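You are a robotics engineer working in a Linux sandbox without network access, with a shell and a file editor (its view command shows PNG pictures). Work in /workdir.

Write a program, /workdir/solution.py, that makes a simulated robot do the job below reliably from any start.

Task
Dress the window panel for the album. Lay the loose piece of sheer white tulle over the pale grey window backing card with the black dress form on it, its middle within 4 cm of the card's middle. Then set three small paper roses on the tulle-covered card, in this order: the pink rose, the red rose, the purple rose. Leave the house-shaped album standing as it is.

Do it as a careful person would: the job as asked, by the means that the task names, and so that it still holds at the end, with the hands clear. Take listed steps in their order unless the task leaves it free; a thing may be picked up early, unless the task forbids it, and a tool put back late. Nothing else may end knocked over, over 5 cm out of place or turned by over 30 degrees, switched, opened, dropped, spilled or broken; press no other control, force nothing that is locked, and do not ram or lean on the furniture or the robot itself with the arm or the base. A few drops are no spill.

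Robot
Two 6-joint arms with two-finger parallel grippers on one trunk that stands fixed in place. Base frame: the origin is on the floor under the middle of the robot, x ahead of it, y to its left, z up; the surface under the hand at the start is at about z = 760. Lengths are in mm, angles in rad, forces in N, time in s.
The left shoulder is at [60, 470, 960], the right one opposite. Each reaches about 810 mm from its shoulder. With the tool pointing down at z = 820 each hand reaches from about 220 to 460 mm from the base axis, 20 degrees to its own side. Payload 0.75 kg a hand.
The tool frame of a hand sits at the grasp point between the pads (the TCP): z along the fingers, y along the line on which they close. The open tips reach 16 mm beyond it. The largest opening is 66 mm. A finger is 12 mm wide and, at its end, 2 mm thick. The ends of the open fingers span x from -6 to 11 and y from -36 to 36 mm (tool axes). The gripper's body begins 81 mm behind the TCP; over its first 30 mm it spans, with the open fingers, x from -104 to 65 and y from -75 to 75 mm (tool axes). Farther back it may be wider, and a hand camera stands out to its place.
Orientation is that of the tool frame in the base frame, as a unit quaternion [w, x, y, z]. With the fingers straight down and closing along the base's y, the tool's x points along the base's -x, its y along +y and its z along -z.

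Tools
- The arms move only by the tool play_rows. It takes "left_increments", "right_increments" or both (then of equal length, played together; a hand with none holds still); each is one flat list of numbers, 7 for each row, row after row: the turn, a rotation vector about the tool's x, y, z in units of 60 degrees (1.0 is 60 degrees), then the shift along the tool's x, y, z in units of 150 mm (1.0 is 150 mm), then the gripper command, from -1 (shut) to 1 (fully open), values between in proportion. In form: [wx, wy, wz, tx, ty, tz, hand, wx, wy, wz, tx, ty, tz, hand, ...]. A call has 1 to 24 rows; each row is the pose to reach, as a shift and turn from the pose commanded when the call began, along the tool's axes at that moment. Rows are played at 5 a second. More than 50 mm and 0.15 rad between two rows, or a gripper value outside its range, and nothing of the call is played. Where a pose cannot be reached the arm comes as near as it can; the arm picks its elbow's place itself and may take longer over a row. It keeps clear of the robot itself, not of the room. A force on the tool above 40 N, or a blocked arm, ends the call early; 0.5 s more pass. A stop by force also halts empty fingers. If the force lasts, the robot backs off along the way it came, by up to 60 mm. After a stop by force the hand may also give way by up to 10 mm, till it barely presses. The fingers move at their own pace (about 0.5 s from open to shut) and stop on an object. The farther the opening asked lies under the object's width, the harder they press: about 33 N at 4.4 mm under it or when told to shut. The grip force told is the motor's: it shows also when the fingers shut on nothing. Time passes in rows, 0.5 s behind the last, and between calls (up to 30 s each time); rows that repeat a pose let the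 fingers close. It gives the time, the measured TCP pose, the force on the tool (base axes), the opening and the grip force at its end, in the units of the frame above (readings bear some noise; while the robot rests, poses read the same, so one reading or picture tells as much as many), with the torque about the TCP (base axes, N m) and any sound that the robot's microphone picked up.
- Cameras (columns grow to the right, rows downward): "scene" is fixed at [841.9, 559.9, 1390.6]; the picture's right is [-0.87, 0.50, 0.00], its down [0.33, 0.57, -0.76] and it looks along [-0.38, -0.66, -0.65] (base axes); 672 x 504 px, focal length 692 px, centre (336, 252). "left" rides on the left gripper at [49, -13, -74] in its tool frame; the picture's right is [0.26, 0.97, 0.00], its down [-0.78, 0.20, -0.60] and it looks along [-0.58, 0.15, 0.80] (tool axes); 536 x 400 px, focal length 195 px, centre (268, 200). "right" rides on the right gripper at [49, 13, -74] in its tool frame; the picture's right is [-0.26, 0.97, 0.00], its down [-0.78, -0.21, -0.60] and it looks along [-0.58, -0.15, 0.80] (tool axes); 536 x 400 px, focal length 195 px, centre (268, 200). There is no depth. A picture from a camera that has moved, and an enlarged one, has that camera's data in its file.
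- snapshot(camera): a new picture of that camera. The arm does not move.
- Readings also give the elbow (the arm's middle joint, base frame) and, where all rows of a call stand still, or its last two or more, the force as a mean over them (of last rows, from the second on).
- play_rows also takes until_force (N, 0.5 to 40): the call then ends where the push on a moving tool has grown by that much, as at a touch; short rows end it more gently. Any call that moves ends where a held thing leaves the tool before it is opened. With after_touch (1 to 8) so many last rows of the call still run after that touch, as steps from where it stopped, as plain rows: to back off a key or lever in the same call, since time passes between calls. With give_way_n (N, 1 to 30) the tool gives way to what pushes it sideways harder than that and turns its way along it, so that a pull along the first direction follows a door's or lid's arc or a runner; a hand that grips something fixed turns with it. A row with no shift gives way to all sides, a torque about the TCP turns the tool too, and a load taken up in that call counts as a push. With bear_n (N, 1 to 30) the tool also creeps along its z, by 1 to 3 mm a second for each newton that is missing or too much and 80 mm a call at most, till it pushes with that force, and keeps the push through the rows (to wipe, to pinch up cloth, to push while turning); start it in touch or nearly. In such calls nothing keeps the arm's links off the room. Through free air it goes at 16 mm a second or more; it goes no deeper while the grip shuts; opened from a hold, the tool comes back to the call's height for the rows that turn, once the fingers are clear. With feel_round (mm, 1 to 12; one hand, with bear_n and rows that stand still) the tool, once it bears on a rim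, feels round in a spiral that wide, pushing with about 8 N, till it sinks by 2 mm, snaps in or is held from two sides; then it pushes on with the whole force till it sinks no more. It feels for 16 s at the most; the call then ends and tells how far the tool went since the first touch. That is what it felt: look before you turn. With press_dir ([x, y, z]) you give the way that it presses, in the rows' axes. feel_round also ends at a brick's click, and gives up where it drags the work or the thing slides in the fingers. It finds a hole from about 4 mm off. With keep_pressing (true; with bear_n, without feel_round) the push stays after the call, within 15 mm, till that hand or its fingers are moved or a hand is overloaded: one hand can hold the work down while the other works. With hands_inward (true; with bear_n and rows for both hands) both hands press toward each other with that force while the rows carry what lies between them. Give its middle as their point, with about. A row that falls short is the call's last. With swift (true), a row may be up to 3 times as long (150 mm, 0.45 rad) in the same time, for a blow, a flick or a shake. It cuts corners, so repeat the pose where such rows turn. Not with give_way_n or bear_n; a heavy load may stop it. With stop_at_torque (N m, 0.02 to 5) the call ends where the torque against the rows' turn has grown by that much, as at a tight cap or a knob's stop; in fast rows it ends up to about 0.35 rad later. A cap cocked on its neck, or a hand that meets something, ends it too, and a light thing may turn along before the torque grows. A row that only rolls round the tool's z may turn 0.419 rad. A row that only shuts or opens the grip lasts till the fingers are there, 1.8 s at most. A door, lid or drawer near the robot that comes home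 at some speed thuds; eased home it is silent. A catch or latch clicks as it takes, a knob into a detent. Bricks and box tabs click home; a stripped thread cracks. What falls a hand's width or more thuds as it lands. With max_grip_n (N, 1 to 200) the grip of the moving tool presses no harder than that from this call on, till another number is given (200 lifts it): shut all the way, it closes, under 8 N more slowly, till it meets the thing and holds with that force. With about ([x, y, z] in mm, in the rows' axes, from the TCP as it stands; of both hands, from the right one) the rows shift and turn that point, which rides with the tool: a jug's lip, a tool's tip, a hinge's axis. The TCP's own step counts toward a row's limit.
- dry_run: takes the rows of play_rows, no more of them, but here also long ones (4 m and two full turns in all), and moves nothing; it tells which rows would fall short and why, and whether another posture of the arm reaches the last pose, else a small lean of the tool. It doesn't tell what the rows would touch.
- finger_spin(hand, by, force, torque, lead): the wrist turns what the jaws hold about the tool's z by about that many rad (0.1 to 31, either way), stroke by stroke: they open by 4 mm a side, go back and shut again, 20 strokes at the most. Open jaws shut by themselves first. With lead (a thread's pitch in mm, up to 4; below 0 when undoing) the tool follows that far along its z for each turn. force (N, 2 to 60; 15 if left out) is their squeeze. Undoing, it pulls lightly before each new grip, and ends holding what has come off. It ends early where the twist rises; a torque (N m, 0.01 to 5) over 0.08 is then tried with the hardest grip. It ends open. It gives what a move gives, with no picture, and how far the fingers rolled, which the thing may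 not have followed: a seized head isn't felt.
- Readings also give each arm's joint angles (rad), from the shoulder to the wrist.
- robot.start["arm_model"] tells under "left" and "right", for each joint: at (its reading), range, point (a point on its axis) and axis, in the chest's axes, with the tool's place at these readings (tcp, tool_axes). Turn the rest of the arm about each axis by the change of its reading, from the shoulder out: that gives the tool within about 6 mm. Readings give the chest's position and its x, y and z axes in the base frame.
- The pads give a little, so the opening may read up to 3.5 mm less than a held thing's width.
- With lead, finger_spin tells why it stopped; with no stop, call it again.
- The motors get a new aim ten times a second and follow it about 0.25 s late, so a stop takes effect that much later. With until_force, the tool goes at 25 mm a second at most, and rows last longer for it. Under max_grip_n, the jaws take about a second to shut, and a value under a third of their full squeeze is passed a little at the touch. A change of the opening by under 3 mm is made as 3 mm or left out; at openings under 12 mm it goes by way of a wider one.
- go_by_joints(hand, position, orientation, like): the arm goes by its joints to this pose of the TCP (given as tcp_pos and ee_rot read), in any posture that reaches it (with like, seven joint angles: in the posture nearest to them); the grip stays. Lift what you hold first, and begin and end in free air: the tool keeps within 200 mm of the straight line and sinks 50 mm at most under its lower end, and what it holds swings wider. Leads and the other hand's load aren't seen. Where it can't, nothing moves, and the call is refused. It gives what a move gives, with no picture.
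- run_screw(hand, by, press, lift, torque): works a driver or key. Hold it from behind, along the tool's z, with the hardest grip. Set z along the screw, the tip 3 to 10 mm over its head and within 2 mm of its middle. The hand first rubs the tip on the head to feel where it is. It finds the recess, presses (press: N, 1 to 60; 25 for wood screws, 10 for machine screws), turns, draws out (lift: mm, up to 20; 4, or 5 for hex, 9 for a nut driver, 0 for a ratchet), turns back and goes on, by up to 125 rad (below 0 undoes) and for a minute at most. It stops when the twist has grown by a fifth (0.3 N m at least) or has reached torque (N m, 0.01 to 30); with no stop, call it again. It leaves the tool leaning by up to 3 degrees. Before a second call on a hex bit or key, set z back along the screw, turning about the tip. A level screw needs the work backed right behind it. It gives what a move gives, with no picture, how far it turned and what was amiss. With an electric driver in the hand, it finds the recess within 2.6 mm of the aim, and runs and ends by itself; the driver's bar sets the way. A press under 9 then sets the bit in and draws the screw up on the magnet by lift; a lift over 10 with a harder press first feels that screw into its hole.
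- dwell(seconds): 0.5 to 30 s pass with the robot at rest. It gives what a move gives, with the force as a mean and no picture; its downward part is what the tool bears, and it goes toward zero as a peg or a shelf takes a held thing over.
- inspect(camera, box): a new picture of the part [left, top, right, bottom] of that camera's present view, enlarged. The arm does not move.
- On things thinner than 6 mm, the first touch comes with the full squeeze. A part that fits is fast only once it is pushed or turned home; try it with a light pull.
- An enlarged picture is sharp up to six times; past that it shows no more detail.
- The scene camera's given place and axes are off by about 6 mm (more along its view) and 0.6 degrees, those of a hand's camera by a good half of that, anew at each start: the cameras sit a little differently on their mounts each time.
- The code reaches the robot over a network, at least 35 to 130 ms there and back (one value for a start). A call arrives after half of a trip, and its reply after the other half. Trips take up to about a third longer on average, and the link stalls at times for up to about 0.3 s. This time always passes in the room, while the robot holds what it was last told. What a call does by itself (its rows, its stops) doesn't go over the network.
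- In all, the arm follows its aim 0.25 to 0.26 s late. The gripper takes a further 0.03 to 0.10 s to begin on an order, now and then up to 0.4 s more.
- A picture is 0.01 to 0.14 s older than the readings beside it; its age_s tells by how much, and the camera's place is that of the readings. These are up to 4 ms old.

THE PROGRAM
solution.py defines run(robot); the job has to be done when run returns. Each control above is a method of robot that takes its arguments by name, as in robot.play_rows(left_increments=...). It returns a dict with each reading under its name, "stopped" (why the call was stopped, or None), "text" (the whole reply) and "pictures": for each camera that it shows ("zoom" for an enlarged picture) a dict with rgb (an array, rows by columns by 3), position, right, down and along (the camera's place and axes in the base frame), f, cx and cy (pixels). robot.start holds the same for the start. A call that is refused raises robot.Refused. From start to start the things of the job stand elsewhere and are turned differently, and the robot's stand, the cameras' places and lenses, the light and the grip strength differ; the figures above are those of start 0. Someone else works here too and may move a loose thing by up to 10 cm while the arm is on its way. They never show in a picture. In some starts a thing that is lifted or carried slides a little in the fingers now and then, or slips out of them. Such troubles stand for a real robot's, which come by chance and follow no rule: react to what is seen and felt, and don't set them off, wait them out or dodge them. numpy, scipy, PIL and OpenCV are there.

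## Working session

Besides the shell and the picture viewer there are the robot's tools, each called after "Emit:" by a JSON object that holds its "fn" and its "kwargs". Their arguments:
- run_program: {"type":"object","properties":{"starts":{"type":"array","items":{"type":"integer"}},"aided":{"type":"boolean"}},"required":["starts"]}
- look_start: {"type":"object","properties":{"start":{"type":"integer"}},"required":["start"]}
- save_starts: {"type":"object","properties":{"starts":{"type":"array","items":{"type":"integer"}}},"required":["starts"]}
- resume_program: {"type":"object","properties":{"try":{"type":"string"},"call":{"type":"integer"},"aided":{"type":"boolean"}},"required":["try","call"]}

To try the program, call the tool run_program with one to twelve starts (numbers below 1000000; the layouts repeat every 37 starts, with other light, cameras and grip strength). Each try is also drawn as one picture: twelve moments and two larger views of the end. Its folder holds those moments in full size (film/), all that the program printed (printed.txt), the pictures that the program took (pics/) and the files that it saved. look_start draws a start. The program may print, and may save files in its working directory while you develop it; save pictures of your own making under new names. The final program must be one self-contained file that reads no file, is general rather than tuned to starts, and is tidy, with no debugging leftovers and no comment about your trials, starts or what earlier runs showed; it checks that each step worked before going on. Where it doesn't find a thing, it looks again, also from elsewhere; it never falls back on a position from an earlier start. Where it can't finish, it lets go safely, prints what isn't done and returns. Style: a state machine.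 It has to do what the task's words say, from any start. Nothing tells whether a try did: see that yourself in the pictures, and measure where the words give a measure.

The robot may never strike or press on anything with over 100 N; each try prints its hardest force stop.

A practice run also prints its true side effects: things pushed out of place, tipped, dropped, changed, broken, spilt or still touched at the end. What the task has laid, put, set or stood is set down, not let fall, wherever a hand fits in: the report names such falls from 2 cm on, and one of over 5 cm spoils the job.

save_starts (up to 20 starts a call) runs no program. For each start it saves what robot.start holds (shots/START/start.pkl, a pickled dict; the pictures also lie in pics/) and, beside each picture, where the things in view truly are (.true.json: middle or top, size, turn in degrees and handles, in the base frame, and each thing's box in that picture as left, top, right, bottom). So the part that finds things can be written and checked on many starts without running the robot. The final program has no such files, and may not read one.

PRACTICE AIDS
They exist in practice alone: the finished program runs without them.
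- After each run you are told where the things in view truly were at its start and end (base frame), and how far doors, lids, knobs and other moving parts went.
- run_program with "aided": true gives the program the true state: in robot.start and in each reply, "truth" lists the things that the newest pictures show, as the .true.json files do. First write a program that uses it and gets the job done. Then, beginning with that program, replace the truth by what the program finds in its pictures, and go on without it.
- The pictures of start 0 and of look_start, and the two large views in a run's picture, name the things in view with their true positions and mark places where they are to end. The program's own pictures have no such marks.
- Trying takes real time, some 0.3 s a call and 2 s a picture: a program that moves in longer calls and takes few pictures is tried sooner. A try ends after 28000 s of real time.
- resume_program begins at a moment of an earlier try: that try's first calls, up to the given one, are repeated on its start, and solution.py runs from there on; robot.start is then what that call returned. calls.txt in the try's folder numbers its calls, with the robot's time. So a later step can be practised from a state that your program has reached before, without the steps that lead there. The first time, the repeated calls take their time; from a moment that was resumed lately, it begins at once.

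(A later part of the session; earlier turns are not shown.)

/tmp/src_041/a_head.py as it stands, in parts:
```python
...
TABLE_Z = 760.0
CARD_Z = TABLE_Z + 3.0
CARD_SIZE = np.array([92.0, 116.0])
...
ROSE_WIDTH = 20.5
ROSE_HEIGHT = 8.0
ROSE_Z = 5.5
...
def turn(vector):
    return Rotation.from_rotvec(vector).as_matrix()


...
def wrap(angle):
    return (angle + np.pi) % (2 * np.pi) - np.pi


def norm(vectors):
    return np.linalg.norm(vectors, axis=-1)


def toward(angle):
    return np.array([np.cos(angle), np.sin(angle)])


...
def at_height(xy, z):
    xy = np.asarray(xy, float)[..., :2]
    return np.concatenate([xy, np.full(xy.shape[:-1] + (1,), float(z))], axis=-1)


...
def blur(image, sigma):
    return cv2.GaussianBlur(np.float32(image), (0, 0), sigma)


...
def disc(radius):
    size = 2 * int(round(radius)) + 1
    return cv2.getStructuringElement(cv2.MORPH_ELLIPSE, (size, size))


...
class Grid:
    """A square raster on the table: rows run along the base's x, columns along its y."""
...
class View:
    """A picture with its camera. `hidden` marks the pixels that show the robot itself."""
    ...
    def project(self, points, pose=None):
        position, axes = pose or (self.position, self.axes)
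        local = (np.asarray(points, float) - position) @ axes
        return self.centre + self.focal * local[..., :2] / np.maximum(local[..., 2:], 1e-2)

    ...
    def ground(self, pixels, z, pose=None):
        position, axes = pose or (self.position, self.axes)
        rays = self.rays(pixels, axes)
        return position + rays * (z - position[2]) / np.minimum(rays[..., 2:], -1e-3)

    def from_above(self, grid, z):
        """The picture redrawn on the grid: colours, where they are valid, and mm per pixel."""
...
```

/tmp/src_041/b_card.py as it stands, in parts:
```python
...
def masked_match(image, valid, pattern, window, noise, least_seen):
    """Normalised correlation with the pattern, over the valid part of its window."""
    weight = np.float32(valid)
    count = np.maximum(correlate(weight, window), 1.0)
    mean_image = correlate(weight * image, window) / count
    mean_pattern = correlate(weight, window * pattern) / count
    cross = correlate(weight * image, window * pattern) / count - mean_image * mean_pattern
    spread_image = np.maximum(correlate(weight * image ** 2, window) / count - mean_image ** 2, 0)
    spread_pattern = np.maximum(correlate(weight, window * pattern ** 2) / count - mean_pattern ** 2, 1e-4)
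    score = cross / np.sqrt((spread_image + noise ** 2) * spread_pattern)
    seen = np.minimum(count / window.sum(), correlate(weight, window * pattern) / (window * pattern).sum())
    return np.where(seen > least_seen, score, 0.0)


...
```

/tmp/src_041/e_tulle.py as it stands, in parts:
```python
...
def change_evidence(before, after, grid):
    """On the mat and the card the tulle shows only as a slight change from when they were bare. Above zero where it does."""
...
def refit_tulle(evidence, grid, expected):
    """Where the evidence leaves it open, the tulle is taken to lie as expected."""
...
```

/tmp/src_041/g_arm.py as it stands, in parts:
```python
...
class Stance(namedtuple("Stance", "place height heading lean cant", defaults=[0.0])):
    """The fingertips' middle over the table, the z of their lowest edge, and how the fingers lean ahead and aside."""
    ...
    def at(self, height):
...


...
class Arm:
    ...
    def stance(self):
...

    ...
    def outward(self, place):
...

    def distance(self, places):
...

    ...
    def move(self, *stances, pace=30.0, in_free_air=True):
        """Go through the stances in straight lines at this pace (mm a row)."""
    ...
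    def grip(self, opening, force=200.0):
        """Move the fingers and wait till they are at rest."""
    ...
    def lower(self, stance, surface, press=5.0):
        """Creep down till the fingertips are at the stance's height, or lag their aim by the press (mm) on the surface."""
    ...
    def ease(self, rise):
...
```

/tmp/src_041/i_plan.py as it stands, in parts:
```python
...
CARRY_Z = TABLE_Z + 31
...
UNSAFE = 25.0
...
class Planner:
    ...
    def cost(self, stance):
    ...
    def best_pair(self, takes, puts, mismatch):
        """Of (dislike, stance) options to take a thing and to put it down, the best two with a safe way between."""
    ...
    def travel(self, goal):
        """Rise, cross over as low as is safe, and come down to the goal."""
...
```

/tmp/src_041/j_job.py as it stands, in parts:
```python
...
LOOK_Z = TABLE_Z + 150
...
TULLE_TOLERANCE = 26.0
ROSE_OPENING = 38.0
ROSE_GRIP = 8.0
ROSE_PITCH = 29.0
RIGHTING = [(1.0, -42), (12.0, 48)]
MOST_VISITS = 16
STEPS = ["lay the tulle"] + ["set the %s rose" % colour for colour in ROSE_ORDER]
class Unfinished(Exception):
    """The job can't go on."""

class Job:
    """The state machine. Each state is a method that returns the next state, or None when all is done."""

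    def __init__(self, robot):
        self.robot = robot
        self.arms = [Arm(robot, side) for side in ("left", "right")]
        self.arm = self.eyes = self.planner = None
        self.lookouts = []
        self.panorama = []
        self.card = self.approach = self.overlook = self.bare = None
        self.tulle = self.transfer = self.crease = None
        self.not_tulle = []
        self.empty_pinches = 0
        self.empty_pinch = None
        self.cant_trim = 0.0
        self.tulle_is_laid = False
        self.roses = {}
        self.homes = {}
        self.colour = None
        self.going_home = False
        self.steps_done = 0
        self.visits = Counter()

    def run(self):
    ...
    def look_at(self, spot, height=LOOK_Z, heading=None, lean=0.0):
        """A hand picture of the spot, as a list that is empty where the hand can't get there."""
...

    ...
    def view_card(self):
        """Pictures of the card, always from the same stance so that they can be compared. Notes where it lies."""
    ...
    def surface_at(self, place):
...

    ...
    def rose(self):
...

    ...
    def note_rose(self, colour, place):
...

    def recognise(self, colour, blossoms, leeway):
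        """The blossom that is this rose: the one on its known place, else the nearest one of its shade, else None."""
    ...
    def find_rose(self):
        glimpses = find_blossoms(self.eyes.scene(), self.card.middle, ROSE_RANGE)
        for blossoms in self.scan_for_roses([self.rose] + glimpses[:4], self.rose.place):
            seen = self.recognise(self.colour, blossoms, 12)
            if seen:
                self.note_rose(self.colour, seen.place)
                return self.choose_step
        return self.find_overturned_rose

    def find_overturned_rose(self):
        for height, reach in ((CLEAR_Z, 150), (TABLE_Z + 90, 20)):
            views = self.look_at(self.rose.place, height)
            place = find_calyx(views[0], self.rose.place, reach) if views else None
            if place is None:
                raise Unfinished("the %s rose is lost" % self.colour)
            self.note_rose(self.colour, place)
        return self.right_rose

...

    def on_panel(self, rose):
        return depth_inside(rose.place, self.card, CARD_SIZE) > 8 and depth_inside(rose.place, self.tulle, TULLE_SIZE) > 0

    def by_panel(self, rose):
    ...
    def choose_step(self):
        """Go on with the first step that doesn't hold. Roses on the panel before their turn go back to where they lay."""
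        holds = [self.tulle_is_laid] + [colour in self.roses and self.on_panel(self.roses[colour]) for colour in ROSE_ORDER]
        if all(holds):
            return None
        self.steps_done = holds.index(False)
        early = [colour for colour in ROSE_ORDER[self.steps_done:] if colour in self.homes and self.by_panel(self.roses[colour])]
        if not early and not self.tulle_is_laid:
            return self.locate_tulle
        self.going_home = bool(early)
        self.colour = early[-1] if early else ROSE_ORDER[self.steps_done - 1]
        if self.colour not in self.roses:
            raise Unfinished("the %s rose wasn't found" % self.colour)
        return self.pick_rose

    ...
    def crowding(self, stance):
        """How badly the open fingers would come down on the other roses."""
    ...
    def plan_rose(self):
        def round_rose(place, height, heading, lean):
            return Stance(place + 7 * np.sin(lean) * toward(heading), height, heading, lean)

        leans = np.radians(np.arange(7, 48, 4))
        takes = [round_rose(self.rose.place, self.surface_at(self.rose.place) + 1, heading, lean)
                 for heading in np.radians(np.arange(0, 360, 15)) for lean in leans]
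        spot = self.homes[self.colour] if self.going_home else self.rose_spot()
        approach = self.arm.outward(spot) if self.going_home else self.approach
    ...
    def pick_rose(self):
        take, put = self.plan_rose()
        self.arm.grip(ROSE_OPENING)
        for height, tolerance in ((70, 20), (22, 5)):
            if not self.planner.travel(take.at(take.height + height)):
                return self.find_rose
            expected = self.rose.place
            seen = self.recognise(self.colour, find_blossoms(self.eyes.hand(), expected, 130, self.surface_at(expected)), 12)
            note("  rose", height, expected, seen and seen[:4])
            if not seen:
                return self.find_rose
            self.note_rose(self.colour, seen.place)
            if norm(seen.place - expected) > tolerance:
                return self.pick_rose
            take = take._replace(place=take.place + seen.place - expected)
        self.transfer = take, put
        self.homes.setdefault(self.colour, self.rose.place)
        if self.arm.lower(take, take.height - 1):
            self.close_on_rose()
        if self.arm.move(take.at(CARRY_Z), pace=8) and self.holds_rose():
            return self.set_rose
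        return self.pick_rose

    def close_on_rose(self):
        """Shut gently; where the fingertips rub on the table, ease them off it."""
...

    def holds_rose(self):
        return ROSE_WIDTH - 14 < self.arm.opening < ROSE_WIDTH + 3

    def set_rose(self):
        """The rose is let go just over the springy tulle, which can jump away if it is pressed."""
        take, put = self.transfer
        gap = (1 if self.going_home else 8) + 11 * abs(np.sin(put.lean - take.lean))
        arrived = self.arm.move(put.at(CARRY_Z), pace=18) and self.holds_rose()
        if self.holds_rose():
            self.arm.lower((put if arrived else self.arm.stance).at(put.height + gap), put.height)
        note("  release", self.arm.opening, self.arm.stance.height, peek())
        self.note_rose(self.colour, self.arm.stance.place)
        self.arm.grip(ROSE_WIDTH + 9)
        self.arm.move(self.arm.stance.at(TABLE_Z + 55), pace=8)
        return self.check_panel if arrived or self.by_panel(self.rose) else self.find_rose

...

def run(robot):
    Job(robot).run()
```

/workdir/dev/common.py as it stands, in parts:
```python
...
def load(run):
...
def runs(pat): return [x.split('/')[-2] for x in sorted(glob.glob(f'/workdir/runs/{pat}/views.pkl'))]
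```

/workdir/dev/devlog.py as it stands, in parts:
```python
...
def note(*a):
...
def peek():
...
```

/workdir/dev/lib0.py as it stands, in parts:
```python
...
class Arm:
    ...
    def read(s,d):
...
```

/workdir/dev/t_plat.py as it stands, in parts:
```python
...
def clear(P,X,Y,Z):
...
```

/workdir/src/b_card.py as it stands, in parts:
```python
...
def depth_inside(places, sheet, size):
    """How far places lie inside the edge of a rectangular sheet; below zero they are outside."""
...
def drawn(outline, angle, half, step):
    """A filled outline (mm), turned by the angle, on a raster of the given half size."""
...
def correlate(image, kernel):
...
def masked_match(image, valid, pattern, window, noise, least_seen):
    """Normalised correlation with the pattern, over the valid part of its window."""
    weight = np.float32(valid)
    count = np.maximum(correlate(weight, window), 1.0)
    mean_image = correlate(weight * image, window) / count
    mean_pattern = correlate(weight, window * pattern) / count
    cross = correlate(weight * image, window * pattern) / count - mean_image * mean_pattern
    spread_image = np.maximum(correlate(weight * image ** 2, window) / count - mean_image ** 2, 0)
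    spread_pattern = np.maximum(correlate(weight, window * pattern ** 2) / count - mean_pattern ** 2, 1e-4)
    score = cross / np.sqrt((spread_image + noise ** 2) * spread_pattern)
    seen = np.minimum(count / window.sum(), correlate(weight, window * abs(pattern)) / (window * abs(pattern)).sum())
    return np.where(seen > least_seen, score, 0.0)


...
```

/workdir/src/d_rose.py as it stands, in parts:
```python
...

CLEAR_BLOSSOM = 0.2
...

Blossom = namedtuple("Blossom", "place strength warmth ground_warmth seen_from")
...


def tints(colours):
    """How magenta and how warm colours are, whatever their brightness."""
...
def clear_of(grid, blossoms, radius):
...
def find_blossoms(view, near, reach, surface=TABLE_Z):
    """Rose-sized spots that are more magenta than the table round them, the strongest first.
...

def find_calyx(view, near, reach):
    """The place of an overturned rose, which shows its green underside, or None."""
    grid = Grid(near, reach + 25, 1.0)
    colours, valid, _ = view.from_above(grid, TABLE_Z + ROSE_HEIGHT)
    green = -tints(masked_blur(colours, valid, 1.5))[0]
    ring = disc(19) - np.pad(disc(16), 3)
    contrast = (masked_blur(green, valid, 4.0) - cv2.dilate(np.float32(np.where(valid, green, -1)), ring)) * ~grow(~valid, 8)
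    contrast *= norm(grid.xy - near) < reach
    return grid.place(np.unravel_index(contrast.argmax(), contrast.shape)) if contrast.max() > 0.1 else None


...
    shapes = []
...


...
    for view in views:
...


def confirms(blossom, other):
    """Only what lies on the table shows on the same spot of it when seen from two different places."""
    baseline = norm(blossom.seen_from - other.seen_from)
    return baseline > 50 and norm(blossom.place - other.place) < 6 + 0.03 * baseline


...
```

View /workdir/dev/m1.png

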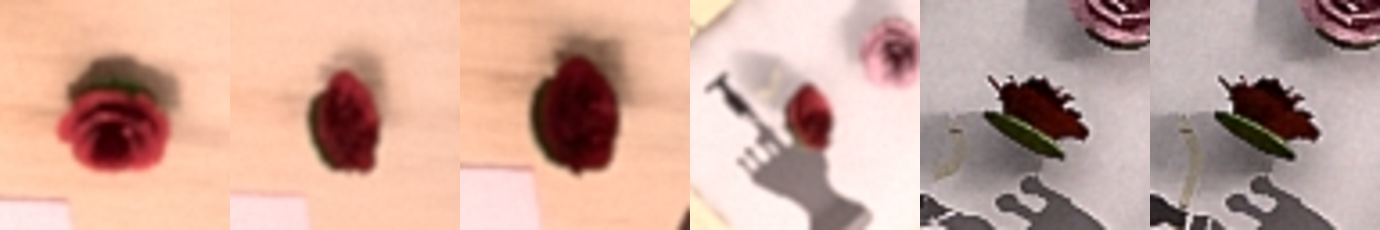

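```bash
cd /workdir && cat > /tmp/edit1.py <<'EOF'
def sub(f,a,b):
    s=open(f).read();assert s.count(a)==1,(f,a,s.count(a));open(f,'w').write(s.replace(a,b))
def between(f,a,b,new):
    s=open(f).read();i=s.index(a);j=s.index(b,i);open(f,'w').write(s[:i]+new+s[j:])
EOF
cp /tmp/edit1.py dev/edlib.py; python - <<'EOF'
exec(open('/workdir/dev/edlib.py').read())
sub('src/d_rose.py','''CLEAR_BLOSSOM = 0.2

''','''CLEAR_BLOSSOM = 0.2
PETAL_RINGS = [(-2.5, 6.0), (1.0, 10.0), (4.0, 6.0)]
CALYX_RINGS = [(-4.0, 8.5), (-2.5, 8.5)]
SIDE_TILT = np.radians(67)

''')
sub('src/d_rose.py','''ground_warmth seen_from")
''','''ground_warmth seen_from")
Attitude = namedtuple("Attitude", "tilt facing")
''')
sub('src/d_rose.py','''def confirms(''','''def rose_pattern(view, middle, attitude, step):
    """How a rose in this attitude would look in the view: 1 on its petals and -1 on its green calyx."""
    axes = turn([0, 0, attitude.facing]) @ turn([0, attitude.tilt, 0])
    circle = toward(np.radians(np.arange(0, 360, 15))).T
    shapes = []
    for rings in (PETAL_RINGS, CALYX_RINGS):
        points = middle + np.vstack([at_height(radius * circle, height) for height, radius in rings]) @ axes.T
        outline = (view.ground(view.project(points), middle[2]) - middle)[:, :2]
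        shapes.append(drawn(cv2.convexHull(np.float32(outline))[:, 0], 0.0, 20, step))
    petals, calyx = shapes
    return petals - calyx + petals * calyx * np.sign(axes[:, 2] @ (view.position - middle))


def rose_attitude(views, place, surface, neighbours):
    """Whether the rose stands, lies on its side or lies on its face, and where its middle is."""
    attitudes = [Attitude(0.0, 0.0), Attitude(np.pi, 0.0)] + [Attitude(SIDE_TILT, facing) for facing in np.radians(np.arange(0, 360, 15))]
    grid, middle = Grid(place, 32, 0.6), at_height(place, surface + ROSE_Z)
    near = norm(grid.xy - place) < 10
    matches = []
    for view in views:
        colours, valid, _ = view.from_above(grid, middle[2])
        magenta, valid = tints(colours)[0], valid & clear_of(grid, neighbours, 13)
        patterns = [blur(rose_pattern(view, middle, attitude, grid.step), 1.5) for attitude in attitudes]
        matches.append([masked_match(magenta, valid, pattern, disc(len(pattern) // 2), 0.02, 0.5)[near] for pattern in patterns])
    matches = np.array(matches)
    best = matches.max(axis=2).sum(axis=0).argmax()
    note("  attitude", np.degrees(attitudes[best]), [round(100 * x) for x in matches.max(axis=2).mean(axis=0)[[0, 1, 2 + matches.max(axis=2).sum(axis=0)[2:].argmax()]]])
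    return attitudes[best], grid.xy[near][matches[:, best].argmax(axis=1)].mean(axis=0)


def confirms(''')
sub('src/b_card.py','correlate(weight, window * pattern) / (window * pattern).sum())','correlate(weight, window * abs(pattern)) / (window * abs(pattern)).sum())')
EOF
cat > dev/t_att.py <<'EOF'
from common import *
import common
LAST=[]
common.note=lambda *a:LAST.append(a[1:])
def pic(f):
    d=json.load(open(f+'.json'));d['rgb']=cv2.imread(f+'.png')[...,::-1];return View(d)
if __name__=='__main__':
    for n,x,y in [('141_left',280,84),('144_left',278,135),('155_left',280,93),('157_left',277,144),('178_left',255,91),('179_zoom',311,234)]:
        v=pic('/workdir/runs/042_start158/pics/'+n);p=v.ground([x,y],766)[:2]
        t=time.time();rose_attitude([v],p,760,[]);print(n,LAST[-1],round(time.time()-t,2))
    R={}
    for r in runs('0[234]*'):
        if r[:3] in('020','021','022','023'):continue
        for tag,v,tr in load(r):
            if tag not in('pick_rose','check_panel','check_panel_z'):continue
            T=[x for x in tr or [] if x['name']=='paper rose']
            for x in T:
                c=np.array(x['centre'])
                if x['tilt']>15 or c[2]>771 or (tag=='pick_rose' and norm(c-v.position)>200) or (tag!='pick_rose' and c[2]<766):continue
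                B=find_blossoms(v,c[:2],50,c[2]-4);b=[b for b in B if norm(b.place-c[:2])<12]
                if not b:continue
                rose_attitude([v],b[0].place,c[2]-4,[o for o in B if o is not b[0]]);s=LAST[-1][1]
                R.setdefault(tag,[]).append((s[0]-s[2],s[0],round(b[0].warmth,1),r))
    for k,x in R.items():print(k,len(x),np.percentile([y[0] for y in x],[0,2,10,50,90]),sorted(x)[:5])
EOF
python dev/t_att.py
```

```text
141_left (array([ 67., 165.]), [91, 8, 91]) 0.21
144_left (array([0., 0.]), [88, 0, 76]) 0.2
155_left (array([ 67., 270.]), [74, 16, 87]) 0.21
157_left (array([ 67., 255.]), [69, 16, 87]) 0.21
178_left (array([67., 90.]), [79, 26, 85]) 0.21
179_zoom (array([67., 90.]), [34, 16, 84]) 0.21
pick_rose 327 [-1.  -1.   0.   4.  18.4] [(-1, 84, np.float32(-0.0), '027_start101'), (-1, 85, np.float32(0.0), '025_start1'), (-1, 92, np.float32(1.0), '027_start99'), (-1, 92, np.float32(1.2), '027_start90'), (-1, 92, np.float32(1.3), '027_start101')]
check_panel 153 [-3. -2. -1.  1.  8.] [(-3, 88, np.float32(1.0), '027_start96'), (-3, 91, np.float32(1.3), '027_start90'), (-2, 80, np.float32(-0.1), '031_start4'), (-2, 81, np.float32(-0.1), '030_start1'), (-2, 88, np.float32(1.0), '027_start93')]
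check_panel_z 153 [-3. -1.  0.  4. 21.] [(-3, 79, np.float32(0.3), '024_start46'), (-1, 74, np.float32(0.3), '034_start126'), (-1, 77, np.float32(0.3), '034_start126'), (-1, 82, np.float32(-0.1), '024_start47'), (-1, 91, np.float32(1.1), '034_start126')]
```

```bash
cd /workdir && python - <<'EOF'
exec(open('/workdir/dev/edlib.py').read())
D='src/d_rose.py';J='src/j_job.py'
between(D,'def find_calyx','def confirms(','''def rose_pattern(view, place, surface, tilt, facing, step):
    """How a rose that is tilted toward the facing would look in the view: 1 on its petals and -1 on its green calyx."""
    middle = at_height(place, surface + ROSE_HEIGHT / 2 * (1 + np.sin(tilt)))
    axes = turn([0, 0, facing]) @ turn([0, tilt, 0])
    circle = toward(np.radians(np.arange(0, 360, 15))).T
    shapes = []
    for rings in (PETAL_RINGS, CALYX_RINGS):
        points = middle + np.vstack([at_height(radius * circle, height) for height, radius in rings]) @ axes.T
        outline = view.ground(view.project(points), surface + ROSE_Z)[:, :2] - place
        shapes.append(drawn(cv2.convexHull(np.float32(outline))[:, 0], 0.0, 20, step))
    petals, calyx = shapes
    return blur(petals - calyx + petals * calyx * np.sign(axes[:, 2] @ (view.position - middle)), 1.2)


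def find_posture(views, near, reach, surface, neighbours):
    """Where a rose is, and whether it stands, lies on its side or lies on its face. In doubt it stands."""
    attitudes = [(0.0, 0.0), (np.pi, 0.0)] + [(SIDE_TILT, facing) for facing in np.radians(np.arange(0, 360, 15))]
    grid = Grid(near, reach + 22, 0.6 + reach / 150)
    matches = np.zeros((len(attitudes), grid.size, grid.size))
    for view in views:
        colours, valid, _ = view.from_above(grid, surface + ROSE_Z)
        magenta, valid = tints(colours)[0], valid & clear_of(grid, neighbours, 13)
        for total, attitude in zip(matches, attitudes):
            pattern = rose_pattern(view, near, surface, *attitude, grid.step)
            match = masked_match(magenta, valid, pattern, disc(len(pattern) // 2), 0.03, 0.5)
            total += (0.1 * match + 0.9 * cv2.dilate(match, disc(3))) * (norm(grid.xy - near) < reach) / len(views)
    note("  posture", [round(100 * x) for x in (matches[0].max(), matches[1].max(), matches[2:].max())])
    matches[0] += 0.04
    best, *cell = np.unravel_index(matches.argmax(), matches.shape)
    return Posture(grid.place(cell), *attitudes[best], matches.max())


''')
sub(D,'Attitude = namedtuple("Attitude", "tilt facing")','Posture = namedtuple("Posture", "place tilt facing score")')
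sub(J,'RIGHTING = [(1.0, -42), (12.0, 48)]\n','ROSE_MATCH = 0.6\nEASY_REACH = 430.0\n')
sub(J,'''        self.homes = {}
        self.colour = None
''','''        self.homes = {}
        self.upset = set()
        self.colour = self.posture = None
''')
between(J,'        return self.find_overturned_rose\n','    def on_panel','''        raise Unfinished("the %s rose is lost" % self.colour)

''')
sub(J,'''        if all(holds):
            return None
''','''        if self.upset:
            self.colour = min(self.upset)
            return self.examine_rose
        if all(holds):
            return None
''')
sub(J,'''        def round_rose(place, height, heading, lean):
            return Stance(place + 7 * np.sin(lean) * toward(heading), height, heading, lean)

''','')
sub(J,'''class Job:
''','''def round_rose(place, height, heading, lean):
    """The stance that has the fingers' pads on both sides of a rose."""
    return Stance(place + 7 * np.sin(lean) * toward(heading), height, heading, lean)


class Job:
''')
between(J,'''        if self.arm.lower(take, take.height - 1):
            self.close_on_rose()''','    def holds_rose','''        return self.set_rose if self.lift_rose(take) else self.examine_rose

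    def lift_rose(self, take):
        """Shut gently, easing the fingertips off the table where they rub on it. True if the rose comes up."""
        for _ in range(5 if self.arm.lower(take, take.height - 1) else 0):
            self.arm.grip(0, ROSE_GRIP)
            note("  grip", self.arm.opening, self.arm.stance.height)
            if self.arm.opening < ROSE_WIDTH + 1.5:
                break
            self.arm.ease(2.0)
        return self.arm.move(take.at(CARRY_Z), pace=8) and self.holds_rose()

''')
between(J,'    def set_rose','def run(robot)','''    def carry_rose(self, put, gap):
        """Let the rose go this far (mm) over the stance, or wherever the hand was stopped. True if it got there."""
        arrived = self.arm.move(put.at(CARRY_Z), pace=18) and self.holds_rose()
        if self.holds_rose():
            arrived &= self.arm.lower((put if arrived else self.arm.stance).at(put.height + gap), put.height)
        note("  release", self.arm.opening, self.arm.stance.height, peek())
        self.note_rose(self.colour, self.arm.stance.place)
        self.arm.grip(ROSE_WIDTH + 9)
        self.arm.move(self.arm.stance.at(TABLE_Z + 55), pace=8)
        return arrived

    def set_rose(self):
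        """The rose is let go just over the springy tulle, which can jump away if it is pressed."""
        take, put = self.transfer
        if not self.carry_rose(put, (1 if self.going_home else 8) + 11 * abs(np.sin(put.lean - take.lean))):
            self.upset.add(self.colour)
        return self.check_panel

    def check_panel(self):
        """See where the tulle and the roses on it lie now, and whether these stand."""
        glance = self.view_card()
        sightings = [find_blossoms(view, self.card.middle, 170, CARD_Z + 1) for view in glance.views]
        expected = [colour for colour, rose in self.roses.items() if self.by_panel(rose)]
        for colour in expected:
            seen = next(filter(None, (self.recognise(colour, blossoms, 13) for blossoms in sightings)), None)
            note("  check", self.roses[colour].place, seen and seen[:4])
            if seen:
                self.note_rose(colour, seen.place)
        for colour in expected:
            posture = self.posture_in(glance.views, colour, 6)
            if posture.tilt > 0 or posture.score < ROSE_MATCH:
                self.upset.add(colour)
        grid = Grid(self.card.middle, 190, 1.5)
        evidence = change_evidence(self.bare, glance, grid) * clear_of(grid, self.roses.values(), ROSE_WIDTH)
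        tulle = refit_tulle(evidence, grid, self.tulle)
        note("  tulle", tulle, "off card", norm(tulle.middle - self.card.middle))
        self.tulle = tulle if tulle.score > 0 else self.tulle
        self.tulle_is_laid = tulle.score > 0 and norm(tulle.middle - self.card.middle) < TULLE_TOLERANCE + 8
        return self.choose_step

    # ---- a rose that has fallen

    def posture_in(self, views, colour, reach):
        place = self.roses[colour].place
        return find_posture(views, place, reach, self.surface_at(place), [self.roses[other] for other in self.roses if other != colour])

    def examine_rose(self):
        """Find where the rose has got to, then see from nearby and from several sides how it lies."""
        self.upset.add(self.colour)
        for height, reach, swings in ((LOOK_Z, 110, (-0.4, 0.4)), (TABLE_Z + 55, 10, (1.0, 0.0, -1.0))):
            place = self.rose.place
            views = [view for swing in swings for view in self.look_at(place, height, self.arm.outward(place) + swing)]
            self.posture = self.posture_in(views, self.colour, reach)
            note("  lies", self.posture.place, np.degrees(self.posture[1:3]), self.posture.score, len(views))
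            if self.posture.score < ROSE_MATCH:
                return self.find_rose
            self.note_rose(self.colour, self.posture.place)
        if self.posture.tilt > 0:
            return self.right_rose
        self.upset.remove(self.colour)
        return self.choose_step

    def free_spot(self):
        """A place between the card and where the roses were found that is easy to reach and has room round it."""
        def merit(spot):
            room = [norm(spot - rose.place) for rose in self.other_roses] + [-depth_inside(spot, self.card, CARD_SIZE), 110]
            return min(room) - 0.5 * abs(self.arm.distance(spot) - EASY_REACH)

        corners = [self.homes.get(colour, rose.place) for colour, rose in self.roses.items()] + [self.card.middle]
        return max((spot for ends in combinations(corners, 2) for spot in np.linspace(*ends, 9)), key=merit)

    def plan_righting(self):
        """The stances that bring the rose to a free spot and, by their change of lean, nearest to upright."""
        def options(place, headings):
            stances = [round_rose(place, self.surface_at(place) + 1, heading, lean)
                       for heading in headings for lean in np.radians(np.arange(-42, 49, 10))]
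            return [(self.crowding(stance) + stance.lean ** 2 + UNSAFE * sweeps_panel(stance), stance) for stance in stances]

        def sweeps_panel(stance):
            body = stance.place - 130 * np.sign(stance.lean) * toward(stance.heading)
            return abs(stance.lean) > np.radians(35) and depth_inside(body, self.card, CARD_SIZE) > -40

        def tilt_left(take, put):
            share = np.cos(take.heading - facing) if on_side else 1.0
            return abs(wrap(tilt - share * (put.lean - take.lean)))

        place, tilt, facing, _ = self.posture
        on_side, all_round = tilt == SIDE_TILT, np.radians(np.arange(0, 360, 30))
        pair = self.planner.best_pair(
            options(place, facing + all_round[::3] if on_side else all_round), options(self.free_spot(), all_round),
            lambda take, put: 10 * (tilt_left(take, put) - tilt + SIDE_TILT) + 0.1 * wrap(take.heading - put.heading) ** 2)
        if pair is None:
            raise Unfinished("the %s rose can't be turned upright" % self.colour)
        return pair

    def right_rose(self):
        take, put = self.plan_righting()
        self.arm.grip(ROSE_OPENING)
        if self.planner.travel(take.at(CARRY_Z)) and self.lift_rose(take):
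            self.carry_rose(put, 2 if self.posture.tilt == SIDE_TILT else 9)
        return self.examine_rose


''')
EOF
cat > dev/x5.py <<'EOF'

_done=Counter();_pr=Job.pick_rose;MOST_VISITS=40;_rng=np.random.default_rng()
def pick_rose(s):
    if _done[s.colour]<2:
        _done[s.colour]+=1;seen=s.recognise(s.colour,find_blossoms(s.look_at(s.rose.place,TABLE_Z+60)[0],s.rose.place,130),12)
        if seen:s.note_rose(s.colour,seen.place)
        s.homes.setdefault(s.colour,s.rose.place)
        note('NB tip');p=s.rose.place;q=s.free_spot();H=np.radians(np.arange(0,360,30))+_rng.random();want=np.radians(67 if _done[s.colour]==1 else 125)*(_rng.choice([-1,1]) if _done[s.colour]==1 else 1)
        z=766 if _done[s.colour]==1 else 850
        T=[(_rng.random(),round_rose(p,761,h,l)) for h in H for l in np.radians(np.arange(-40,48,10))]
        P=[(_rng.random()+3*(x is q),round_rose(x,z,h,l)) for x in (p,q) for h in H for l in np.radians(np.arange(-40,48,10) if z<800 else [85])]
        a,b=min(((c+s.planner.cost(t),t) for c,t in T),key=lambda k:k[0]+3*k[1].lean*np.sign(want))[1],None
        b=min(((c+s.planner.cost(t)+100*(t.lean-a.lean-want)**2,t) for c,t in P),key=lambda k:k[0])[1]
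        s.arm.grip(38);s.planner.travel(a.at(791))
        if s.lift_rose(a):
            s.arm.move(a.at(860));s.planner.travel(b.at(860))
            if z<800:s.arm.move(b.at(791));s.arm.lower(b,760)
            s.note_rose(s.colour,s.arm.stance.place);s.arm.grip(38);s.arm.move(s.arm.stance.at(870))
        return s.examine_rose
    return _pr(s)
Job.pick_rose=pick_rose
EOF
cat > dev/rlog.py <<'EOF'
import sys,glob,re
for f in sorted(glob.glob(f'/workdir/runs/{sys.argv[1]}/log.txt')):
    out=[];tr=[];sc=''
    for l in open(f):
        w=l.split();l=l.strip()
        if w[0]=='TRUE':tr=[eval(a)+[int(b)] for a,b in re.findall(r'rose (\[.*?\])/(\d+)',l)]
        elif w[0]=='posture':
            if st=='check_panel':out.append(l[8:].replace(' ',''))
            sc=l[8:].replace(' ','')
        elif w[0]=='lies':
            p,a=[eval(x) for x in re.findall(r'\[.*?\]',l)];t=min(tr,key=lambda t:(t[0]-p[0])**2+(t[1]-p[1])**2) if tr else [0,0,0,-1]
            d=((t[0]-p[0])**2+(t[1]-p[1])**2)**.5
            out.append('%s%d/%d%s'%(sc,a[0],t[3],' WRONG(%d)'%d if abs(a[0]-t[3])>25 or d>12 else ''))
        elif w[0]=='STATE':
            st=w[1];x={'right_rose':'RIGHT','find_rose':'FIND','set_rose':'SET','pick_rose':'P','pinch_tulle':'PT'}.get(st)
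            if x:out.append(x)
        elif w[0]=='pair' and st=='right_rose' and 'None' not in l:a=eval(l[l.index('['):]);out.append('(%d>%d)'%(a[1],a[4]))
        elif w[0]=='grip' and st=='right_rose':out.append('g'+w[1])
        elif w[0]=='halted':out.append('SLIP' if 'left the tool' in l else 'HALT[%s]'%l.split("', '")[-1][:70])
        elif w[0]=='NB':out.append('\n  '+w[1])
    print(f.split('/')[-2],' '.join(out),open(f.replace('log.txt','printed.txt')).read().strip()[-500:],'\n')
EOF
sh dev/build.sh dev/x5.py
```

```text
(no output)
```

Emit:
{"fn": "run_program", "kwargs": {"starts": [146,147,161], "aided": true}}

```text
start 146: the program ran to its end; ended at 793 s after 479 calls; force stops 0; side effects: none; picture: runs/044_start146/film.png
truly, at the start (base frame, mm): tulle piece middle [304.0, -33.0, 763.0], its own corners [[258.0, 21.0, 760.0], [266.0, -86.0, 760.0], [348.0, -86.0, 760.0], [340.0, 21.0, 760.0]], 100% lying open; window backing top [467.0, -28.0, 763.0], turned -92.0 degrees; paper rose middle [339.0, 159.0, 764.0], turned -84.0 degrees; paper rose middle [550.0, 343.0, 764.0], turned -85.0 degrees; paper rose middle [279.0, 270.0, 764.0], turned 163.0 degrees; mini album middle [616.0, -231.0, 866.0], turned -66.0 degrees; large tulle bow middle [561.0, -198.0, 956.0], its own corners [[576.0, -254.0, 946.0], [554.0, -187.0, 978.0], [545.0, -173.0, 924.0], [544.0, -147.0, 932.0]], 34% lying open; large tulle bow knot middle [570.0, -198.0, 954.0], turned to -0.1 degrees (shut 0.0, open 188.0); window backing middle [467.0, -28.0, 762.0], turned -90.0 degrees; small tulle bow middle [587.0, -284.0, 969.0], its own corners [[572.0, -265.0, 995.0], [581.0, -283.0, 999.0], [587.0, -307.0, 994.0], [569.0, -254.0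, 987.0]], 23% lying open; small tulle bow knot middle [592.0, -283.0, 954.0], turned to -0.0 degrees (shut 0.0, open 188.0); album cover middle [565.0, -245.0, 860.0], turned to 24.8 degrees (shut 0.0, open 255.0); striped album page middle [594.0, -233.0, 847.0], turned to 8.5 degrees (shut 0.0, open 255.0); flowered album page middle [600.0, -234.0, 850.0], turned to 9.6 degrees (shut 0.0, open 255.0); craft mat top [527.0, -118.0, 761.0], turned -90.0 degrees; dotted album page middle [617.0, -230.0, 850.0], turned to 2.8 degrees (shut 0.0, open 255.0)
truly, at the end (base frame, mm): tulle piece middle [466.0, -26.0, 765.0], its own corners [[415.0, 23.0, 763.0], [436.0, -83.0, 763.0], [512.0, -76.0, 766.0], [497.0, 30.0, 763.0]], 100% lying open; window backing top [467.0, -28.0, 763.0], turned -92.0 degrees; paper rose middle [449.0, 1.0, 768.0], turned 101.0 degrees; paper rose middle [459.0, -33.0, 768.0], turned -47.0 degrees; paper rose middle [461.0, -61.0, 768.0], turned -148.0 degrees; mini album middle [616.0, -231.0, 866.0], turned -66.0 degrees; small tulle bow middle [587.0, -284.0, 969.0], its own corners [[572.0, -265.0, 995.0], [581.0, -283.0, 999.0], [587.0, -307.0, 994.0], [569.0, -254.0, 987.0]], 23% lying open; small tulle bow knot middle [592.0, -283.0, 954.0], turned to -0.0 degrees (shut 0.0, open 188.0); large tulle bow middle [560.0, -198.0, 956.0], its own corners [[576.0, -254.0, 946.0], [554.0, -187.0, 978.0], [545.0, -173.0, 923.0], [544.0, -147.0, 932.0]], 34% lying open; large tulle bow knot middle [570.0, -199.0, 954.0], turned to -0.1 degrees (shut 0.0, open 188.0); album cover middle [565.0, -245.0, 860.0], turned to 24.8 degrees (shut 0.0, open 255.0); striped album page middle [594.0, -233.0, 847.0], turned to 8.4 degrees (shut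 0.0, open 255.0); flowered album page middle [600.0, -234.0, 850.0], turned to 9.6 degrees (shut 0.0, open 255.0); dotted album page middle [617.0, -230.0, 850.0], turned to 2.7 degrees (shut 0.0, open 255.0); card tag middle [581.0, -190.0, 825.0], turned -76.0 degrees
truly, parts that move: large tulle bow knot turns from 0 (shut) to 188 (open) degrees: -0.1 at the start, -0.1 to -0.1 on the way, -0.1 at the end; small tulle bow knot turns from 0 (shut) to 188 (open) degrees: -0 at the start, -0 to -0 on the way, -0 at the end; album cover turns from 0 (shut) to 255 (open) degrees: 24.8 at the start, 24.8 to 24.8 on the way, 24.8 at the end; striped album page turns from 0 (shut) to 255 (open) degrees: 8.5 at the start, 8.4 to 8.5 on the way, 8.4 at the end; flowered album page turns from 0 (shut) to 255 (open) degrees: 9.6 at the start, 9.6 to 9.6 on the way, 9.6 at the end; dotted album page turns from 0 (shut) to 255 (open) degrees: 2.8 at the start, 2.7 to 2.8 on the way, 2.7 at the end; desk lamp head turns from 0 (shut) to 50 (open) degrees: 0 at the start, 0 to 0 on the way, 0 at the end; punch lever turns from 0 (shut) to 32 (open) degrees: -0 at the start, -0 to -0 on the way, -0 at the end

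start 147: the program ran to its end; ended at 847 s after 520 calls; force stops 0; side effects: none; picture: runs/044_start147/film.png
truly, at the start (base frame, mm): tulle piece middle [304.0, -33.0, 763.0], its own corners [[258.0, 21.0, 760.0], [266.0, -86.0, 760.0], [348.0, -86.0, 760.0], [340.0, 21.0, 760.0]], 100% lying open; window backing top [467.0, -28.0, 763.0], turned -92.0 degrees; paper rose middle [450.0, 201.0, 764.0], turned -88.0 degrees; paper rose middle [517.0, 300.0, 764.0], turned 146.0 degrees; paper rose middle [451.0, 323.0, 764.0], turned 61.0 degrees; mini album middle [544.0, -230.0, 866.0], turned -5.0 degrees; large tulle bow middle [488.0, -263.0, 956.0], its own corners [[544.0, -276.0, 946.0], [475.0, -263.0, 978.0], [459.0, -264.0, 924.0], [435.0, -252.0, 932.0]], 31% lying open; large tulle bow knot middle [493.0, -254.0, 954.0], turned to -0.1 degrees (shut 0.0, open 188.0); small tulle bow middle [577.0, -281.0, 969.0], its own corners [[552.0, -285.0, 995.0], [573.0, -286.0, 999.0], [596.0, -292.0, 994.0], [542.0, -282.0, 987.0]], 22% lying open; card tag middle [491.0, -241.0, 825.0], turned -15.0 degrees; album cover middle [531.0, -281.0, 860.0], turned to 24.8 degrees (shut 0.0, open 255.0); flowered album page middle [539.0, -245.0, 850.0], turned to 9.6 degrees (shut 0.0, open 255.0); striped album page middle [535.0, -250.0, 847.0], turned to 8.5 degrees (shut 0.0, open 255.0); dotted album page middle [543.0, -228.0, 850.0], turned to 2.8 degrees (shut 0.0, open 255.0); window backing middle [467.0, -28.0, 762.0], turned -90.0 degrees; pink photo flap middle [580.0, -258.0, 829.0], turned to -0.0 degrees (shut 0.0, open 165.0)
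truly, at the end (base frame, mm): tulle piece middle [478.0, -20.0, 766.0], its own corners [[419.0, 20.0, 764.0], [459.0, -81.0, 763.0], [528.0, -63.0, 766.0], [500.0, 39.0, 762.0]], 100% lying open; window backing top [467.0, -28.0, 763.0], turned -92.0 degrees; paper rose middle [451.0, -4.0, 768.0], turned -123.0 degrees; paper rose middle [456.0, -27.0, 768.0], turned 175.0 degrees; paper rose middle [466.0, -62.0, 767.0], turned -89.0 degrees; mini album middle [544.0, -230.0, 866.0], turned -5.0 degrees; large tulle bow middle [488.0, -263.0, 956.0], its own corners [[544.0, -276.0, 946.0], [475.0, -263.0, 978.0], [459.0, -264.0, 923.0], [435.0, -252.0, 932.0]], 31% lying open; large tulle bow knot middle [493.0, -254.0, 954.0], turned to -0.1 degrees (shut 0.0, open 188.0); small tulle bow middle [577.0, -281.0, 969.0], its own corners [[552.0, -285.0, 995.0], [573.0, -286.0, 999.0], [596.0, -292.0, 994.0], [542.0, -282.0, 987.0]], 22% lying open; album cover middle [531.0, -281.0, 860.0], turned to 24.8 degrees (shut 0.0, open 255.0); striped album page middle [535.0, -250.0, 847.0], turned to 8.4 degrees (shut 0.0, open 255.0); flowered album page middle [539.0, -245.0, 850.0], turned to 9.6 degrees (shut 0.0, open 255.0); dotted album page middle [543.0, -228.0, 850.0], turned to 2.7 degrees (shut 0.0, open 255.0)
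truly, parts that move: large tulle bow knot turns from 0 (shut) to 188 (open) degrees: -0.1 at the start, -0.1 to -0.1 on the way, -0.1 at the end; album cover turns from 0 (shut) to 255 (open) degrees: 24.8 at the start, 24.8 to 24.8 on the way, 24.8 at the end; flowered album page turns from 0 (shut) to 255 (open) degrees: 9.6 at the start, 9.6 to 9.6 on the way, 9.6 at the end; striped album page turns from 0 (shut) to 255 (open) degrees: 8.5 at the start, 8.4 to 8.5 on the way, 8.4 at the end; dotted album page turns from 0 (shut) to 255 (open) degrees: 2.8 at the start, 2.7 to 2.8 on the way, 2.7 at the end; pink photo flap turns from 0 (shut) to 165 (open) degrees: -0 at the start, -0 to -0 on the way, -0 at the end; desk lamp head turns from 0 (shut) to 50 (open) degrees: 0 at the start, 0 to 0 on the way, 0 at the end

start 161: the program ran to its end; ended at 298 s after 170 calls; force stops 0; side effects: none; picture: runs/044_start161/film.png
truly, at the start (base frame, mm): tulle piece middle [304.0, 17.0, 763.0], its own corners [[258.0, 71.0, 760.0], [266.0, -36.0, 760.0], [348.0, -36.0, 760.0], [340.0, 71.0, 760.0]], 100% lying open; window backing top [467.0, 22.0, 763.0], turned -92.0 degrees; paper rose middle [326.0, 228.0, 764.0], turned 15.0 degrees; paper rose middle [633.0, 219.0, 764.0], turned 162.0 degrees; paper rose middle [339.0, 111.0, 764.0], turned -2.0 degrees; mini album middle [626.0, -208.0, 866.0], turned 49.0 degrees; craft mat top [527.0, -68.0, 761.0], turned -90.0 degrees; window backing middle [467.0, 22.0, 762.0], turned -90.0 degrees; large tulle bow knot middle [615.0, -263.0, 954.0], turned to -0.2 degrees (shut 0.0, open 188.0); dotted album page middle [624.0, -208.0, 850.0], turned to 2.7 degrees (shut 0.0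, open 255.0); large tulle bow middle [618.0, -272.0, 956.0], its own corners [[663.0, -235.0, 946.0], [611.0, -283.0, 978.0], [602.0, -297.0, 923.0], [579.0, -308.0, 932.0]], 37% lying open; flowered album page middle [635.0, -221.0, 850.0], turned to 9.6 degrees (shut 0.0, open 255.0); striped album page middle [636.0, -227.0, 847.0], turned to 8.5 degrees (shut 0.0, open 255.0); small tulle bow knot middle [683.0, -209.0, 954.0], turned to -0.1 degrees (shut 0.0, open 188.0); small tulle bow middle [686.0, -212.0, 969.0], its own corners [[674.0, -235.0, 995.0], [688.0, -219.0, 999.0], [706.0, -203.0, 994.0], [666.0, -241.0, 987.0]], 23% lying open; album cover middle [659.0, -249.0, 860.0], turned to 24.8 degrees (shut 0.0, open 255.0)
truly, at the end (base frame, mm): tulle piece middle [482.0, 23.0, 767.0], its own corners [[440.0, 80.0, 764.0], [446.0, -28.0, 763.0], [515.0, -33.0, 767.0], [522.0, 71.0, 764.0]], 98% lying open; window backing top [467.0, 22.0, 763.0], turned -92.0 degrees; paper rose middle [462.0, 54.0, 768.0], turned -108.0 degrees; paper rose middle [633.0, 219.0, 764.0], turned 162.0 degrees; paper rose middle [339.0, 111.0, 764.0], turned -2.0 degrees; mini album middle [626.0, -208.0, 866.0], turned 49.0 degrees; large tulle bow middle [618.0, -272.0, 956.0], its own corners [[663.0, -235.0, 946.0], [611.0, -283.0, 978.0], [602.0, -297.0, 923.0], [579.0, -308.0, 932.0]], 37% lying open; large tulle bow knot middle [615.0, -263.0, 954.0], turned to -0.2 degrees (shut 0.0, open 188.0); album cover middle [659.0, -249.0, 860.0], turned to 24.8 degrees (shut 0.0, open 255.0); striped album page middle [636.0, -227.0, 847.0], turned to 8.4 degrees (shut 0.0, open 255.0); flowered album page middle [635.0, -221.0, 850.0], turned to 9.6 degrees (shut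 0.0, open 255.0); dotted album page middle [624.0, -208.0, 850.0], turned to 2.7 degrees (shut 0.0, open 255.0)
truly, parts that move: large tulle bow knot turns from 0 (shut) to 188 (open) degrees: -0.2 at the start, -0.2 to -0.2 on the way, -0.2 at the end; dotted album page turns from 0 (shut) to 255 (open) degrees: 2.7 at the start, 2.7 to 2.7 on the way, 2.7 at the end; flowered album page turns from 0 (shut) to 255 (open) degrees: 9.6 at the start, 9.6 to 9.6 on the way, 9.6 at the end; striped album page turns from 0 (shut) to 255 (open) degrees: 8.5 at the start, 8.4 to 8.5 on the way, 8.4 at the end; small tulle bow knot turns from 0 (shut) to 188 (open) degrees: -0.1 at the start, -0.1 to -0.1 on the way, -0.1 at the end; album cover turns from 0 (shut) to 255 (open) degrees: 24.8 at the start, 24.8 to 24.8 on the way, 24.8 at the end; desk lamp head turns from 0 (shut) to 50 (open) degrees: 0 at the start, 0 to 0 on the way, 0 at the end
Not done: set the red rose, set the purple rose (the red rose is lost).
```

```bash
cd /workdir && cp /tmp/solution_041.py solution.py && python dev/rlog.py '044*'
```

```text
044_start146 PT P 
  tip [89,35,82]0/0 [86,6,69]0/0 P 
  tip [38,91,42]180/180 [2,90,26]180/180 RIGHT (48>-42) g0.0 [39,91,39]180/180 [7,89,27]180/180 RIGHT (48>-42) g18.7 [85,34,80]0/0 [85,2,68]0/0 P SET [80,3,69] P 
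  tip [66,19,88]67/74 [64,16,86]67/74 RIGHT (-22>48) g19.8 [94,36,79]0/0 [94,3,67]0/0 P 
  tip [26,89,40]180/180 [12,83,29]180/180 RIGHT (-42>48) g19.4 [94,36,77]0/0 [95,0,67]0/0 P SET [80,4,70] [92,0,76] P 
  tip [58,44,90]67/74 [57,20,87]67/74 RIGHT (-32>38) g19.1 [90,35,79]0/0 [90,5,68]0/0 P 
  tip [90,35,80]0/0 [89,7,68]0/0 P SET [80,5,68] [79,5,69] [92,0,76]  

044_start147 PT P 
  tip [59,24,81]67/74 [55,12,80]67/74 RIGHT (-32>38) g19.4 [81,26,76]0/0 [80,7,66]0/0 P 
  tip [26,88,31]180/180 [6,88,26]180/180 RIGHT (48>-42) g18.6 [86,28,74]0/0 [79,5,64]0/0 P SET [84,2,74] P 
  tip [58,18,84]67/74 [60,11,85]67/74 RIGHT (-32>38) g19.4 [92,25,79]0/0 [94,3,69]0/0 P 
  tip [25,87,38]180/180 [11,84,29]180/180 RIGHT (48>-42) g19.1 [92,24,81]0/0 [94,1,70]0/0 P SET [84,5,74] [89,7,80] P 
  tip [57,19,82]67/74 [55,11,81]67/74 RIGHT (-42>28) g19.1 [86,19,77]0/0 [85,3,67]0/0 P 
  tip [22,88,33]180/180 [7,87,26]180/180 RIGHT (-42>48) g16.2 [83,17,76]0/0 [84,7,68]0/0 P SET [85,12,72] [83,4,73] [89,7,79]  

044_start161 PT P 
  tip [85,37,79]0/0 [83,10,68]0/0 P 
  tip [87,32,77]0/0 [85,7,69]0/0 P SET [81,0,71] P 
  tip HALT[chest axes: [[1.0, 0.0, 0.0], [0.0, 1.0, 0.0], [0.0, 0.0, 1.0]]']] [0,0,0]0/4 WRONG(53) FIND Not done: set the red rose, set the purple rose (the red rose is lost). 
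```

```bash
cd /workdir && grep -B6 -A3 halted runs/044_start161/log.txt | grep -v TRUE | cut -c1-150; sed -i 's/SIDE_TILT = np.radians(67)/SIDE_TILT = np.radians(74)/' src/d_rose.py && cat > dev/x5.py <<'EOF'

_done=Counter();_pr=Job.pick_rose;_rr=Job.right_rose;MOST_VISITS=40;_rng=np.random.default_rng();_todo=[]
def _best(s,opts):return min(((c+s.planner.cost(t),t) for c,t in opts),key=lambda k:k[0])
def pick_rose(s):
    if _done[s.colour]<2:
        _done[s.colour]+=1;n=_done[s.colour];seen=s.recognise(s.colour,find_blossoms(s.look_at(s.rose.place,TABLE_Z+60)[0],s.rose.place,130),12)
        if seen:s.note_rose(s.colour,seen.place)
        s.homes.setdefault(s.colour,s.rose.place)
        kind,where={('pink',1):('side','mat'),('pink',2):('flip','panel'),('red',1):('side','far'),('red',2):('side','panel'),('purple',1):('side','panel'),('purple',2):('flip',_rng.choice(['panel','mat']))}[s.colour,n]
        note('NB',s.colour+'-'+kind+'-'+where);p=s.rose.place;q=s.free_spot();H=np.radians(np.arange(0,360,30))+_rng.random();want=np.radians(-74 if kind=='side' else 125)
        z=765 if kind=='side' else 850;_todo[:]=[where]
        a=_best(s,[(_rng.random()+3*l*np.sign(want),round_rose(p,761,h,l)) for h in H for l in np.radians(np.arange(-40,48,10))])[1]
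        c,b=_best(s,[(_rng.random()+100*(l-a.lean-want)**2*(z<800),round_rose(x,z,h,l)) for x in (p,q) for h in H for l in np.radians(np.arange(-40,48,5) if z<800 else [85])])
        if c>UNSAFE:return s.pick_rose
        s.arm.grip(38);s.planner.travel(a.at(791))
        if s.lift_rose(a):
            s.arm.move(a.at(860));s.planner.travel(b.at(860))
            if z<800:s.arm.move(b.at(791));s.arm.lower(b,760)
            s.note_rose(s.colour,s.arm.stance.place);s.arm.grip(38);s.arm.move(s.arm.stance.at(870))
        return s.examine_rose
    _todo[:]=[]
    return _pr(s)
def right_rose(s):
    if not _todo:return _rr(s)
    where=_todo.pop();take,put=s.plan_rose();sh=s.arm.linkage.shoulder[:2]
    if where!='panel':
        x=sh+690*toward(s.arm.outward(s.homes['red'])) if where=='far' else s.card.middle+105*toward(s.card.angle+np.pi/2)
        put=_best(s,[(0,round_rose(x,761,s.arm.outward(x),l)) for l in np.radians(np.arange(15,48,4))])[1]
    take=_best(s,[(3*_rng.random()+s.crowding(t),t) for t in [round_rose(s.rose.place,761,s.posture.facing+k*np.pi/2,put.lean) for k in range(4)]])[1]
    s.arm.grip(38)
    if s.planner.travel(take.at(791)) and s.lift_rose(take):
        s.carry_rose(put,4 if where=='panel' else 1)
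        if where=='panel':s.upset.clear();return s.check_panel
    return s.examine_rose
Job.pick_rose=pick_rose;Job.right_rose=right_rose
EOF
sh dev/build.sh dev/x5.py
```

```text
  posture [81, 0, 71]
  tulle [[480.5, 24.0], -0.09, 1.96] off card 10.5
STATE choose_step
STATE pick_rose
   mv [637.8, 217.5, 820.0] [-23.6, 20.0, 0.0] err [0.3, -0.5, -0.6] 66.1
NB tip
halted ['chest position: [-0.1, 0.1, 959.9]', 'chest axes: [[1.0, 0.0, 0.0], [0.0, 1.0, 0.0], [0.0, 0.0, 1.0]]']
   mv [640.2, 220.1, 771.0] [-163.8, -40.0, 0.0] err [-34.6, 14.3, 19.4] 38.0
   mv [640.2, 220.1, 791.0] [-163.8, -40.0, 0.0] err [-2.2, -1.5, -3.6] 38.0
STATE examine_rose
```

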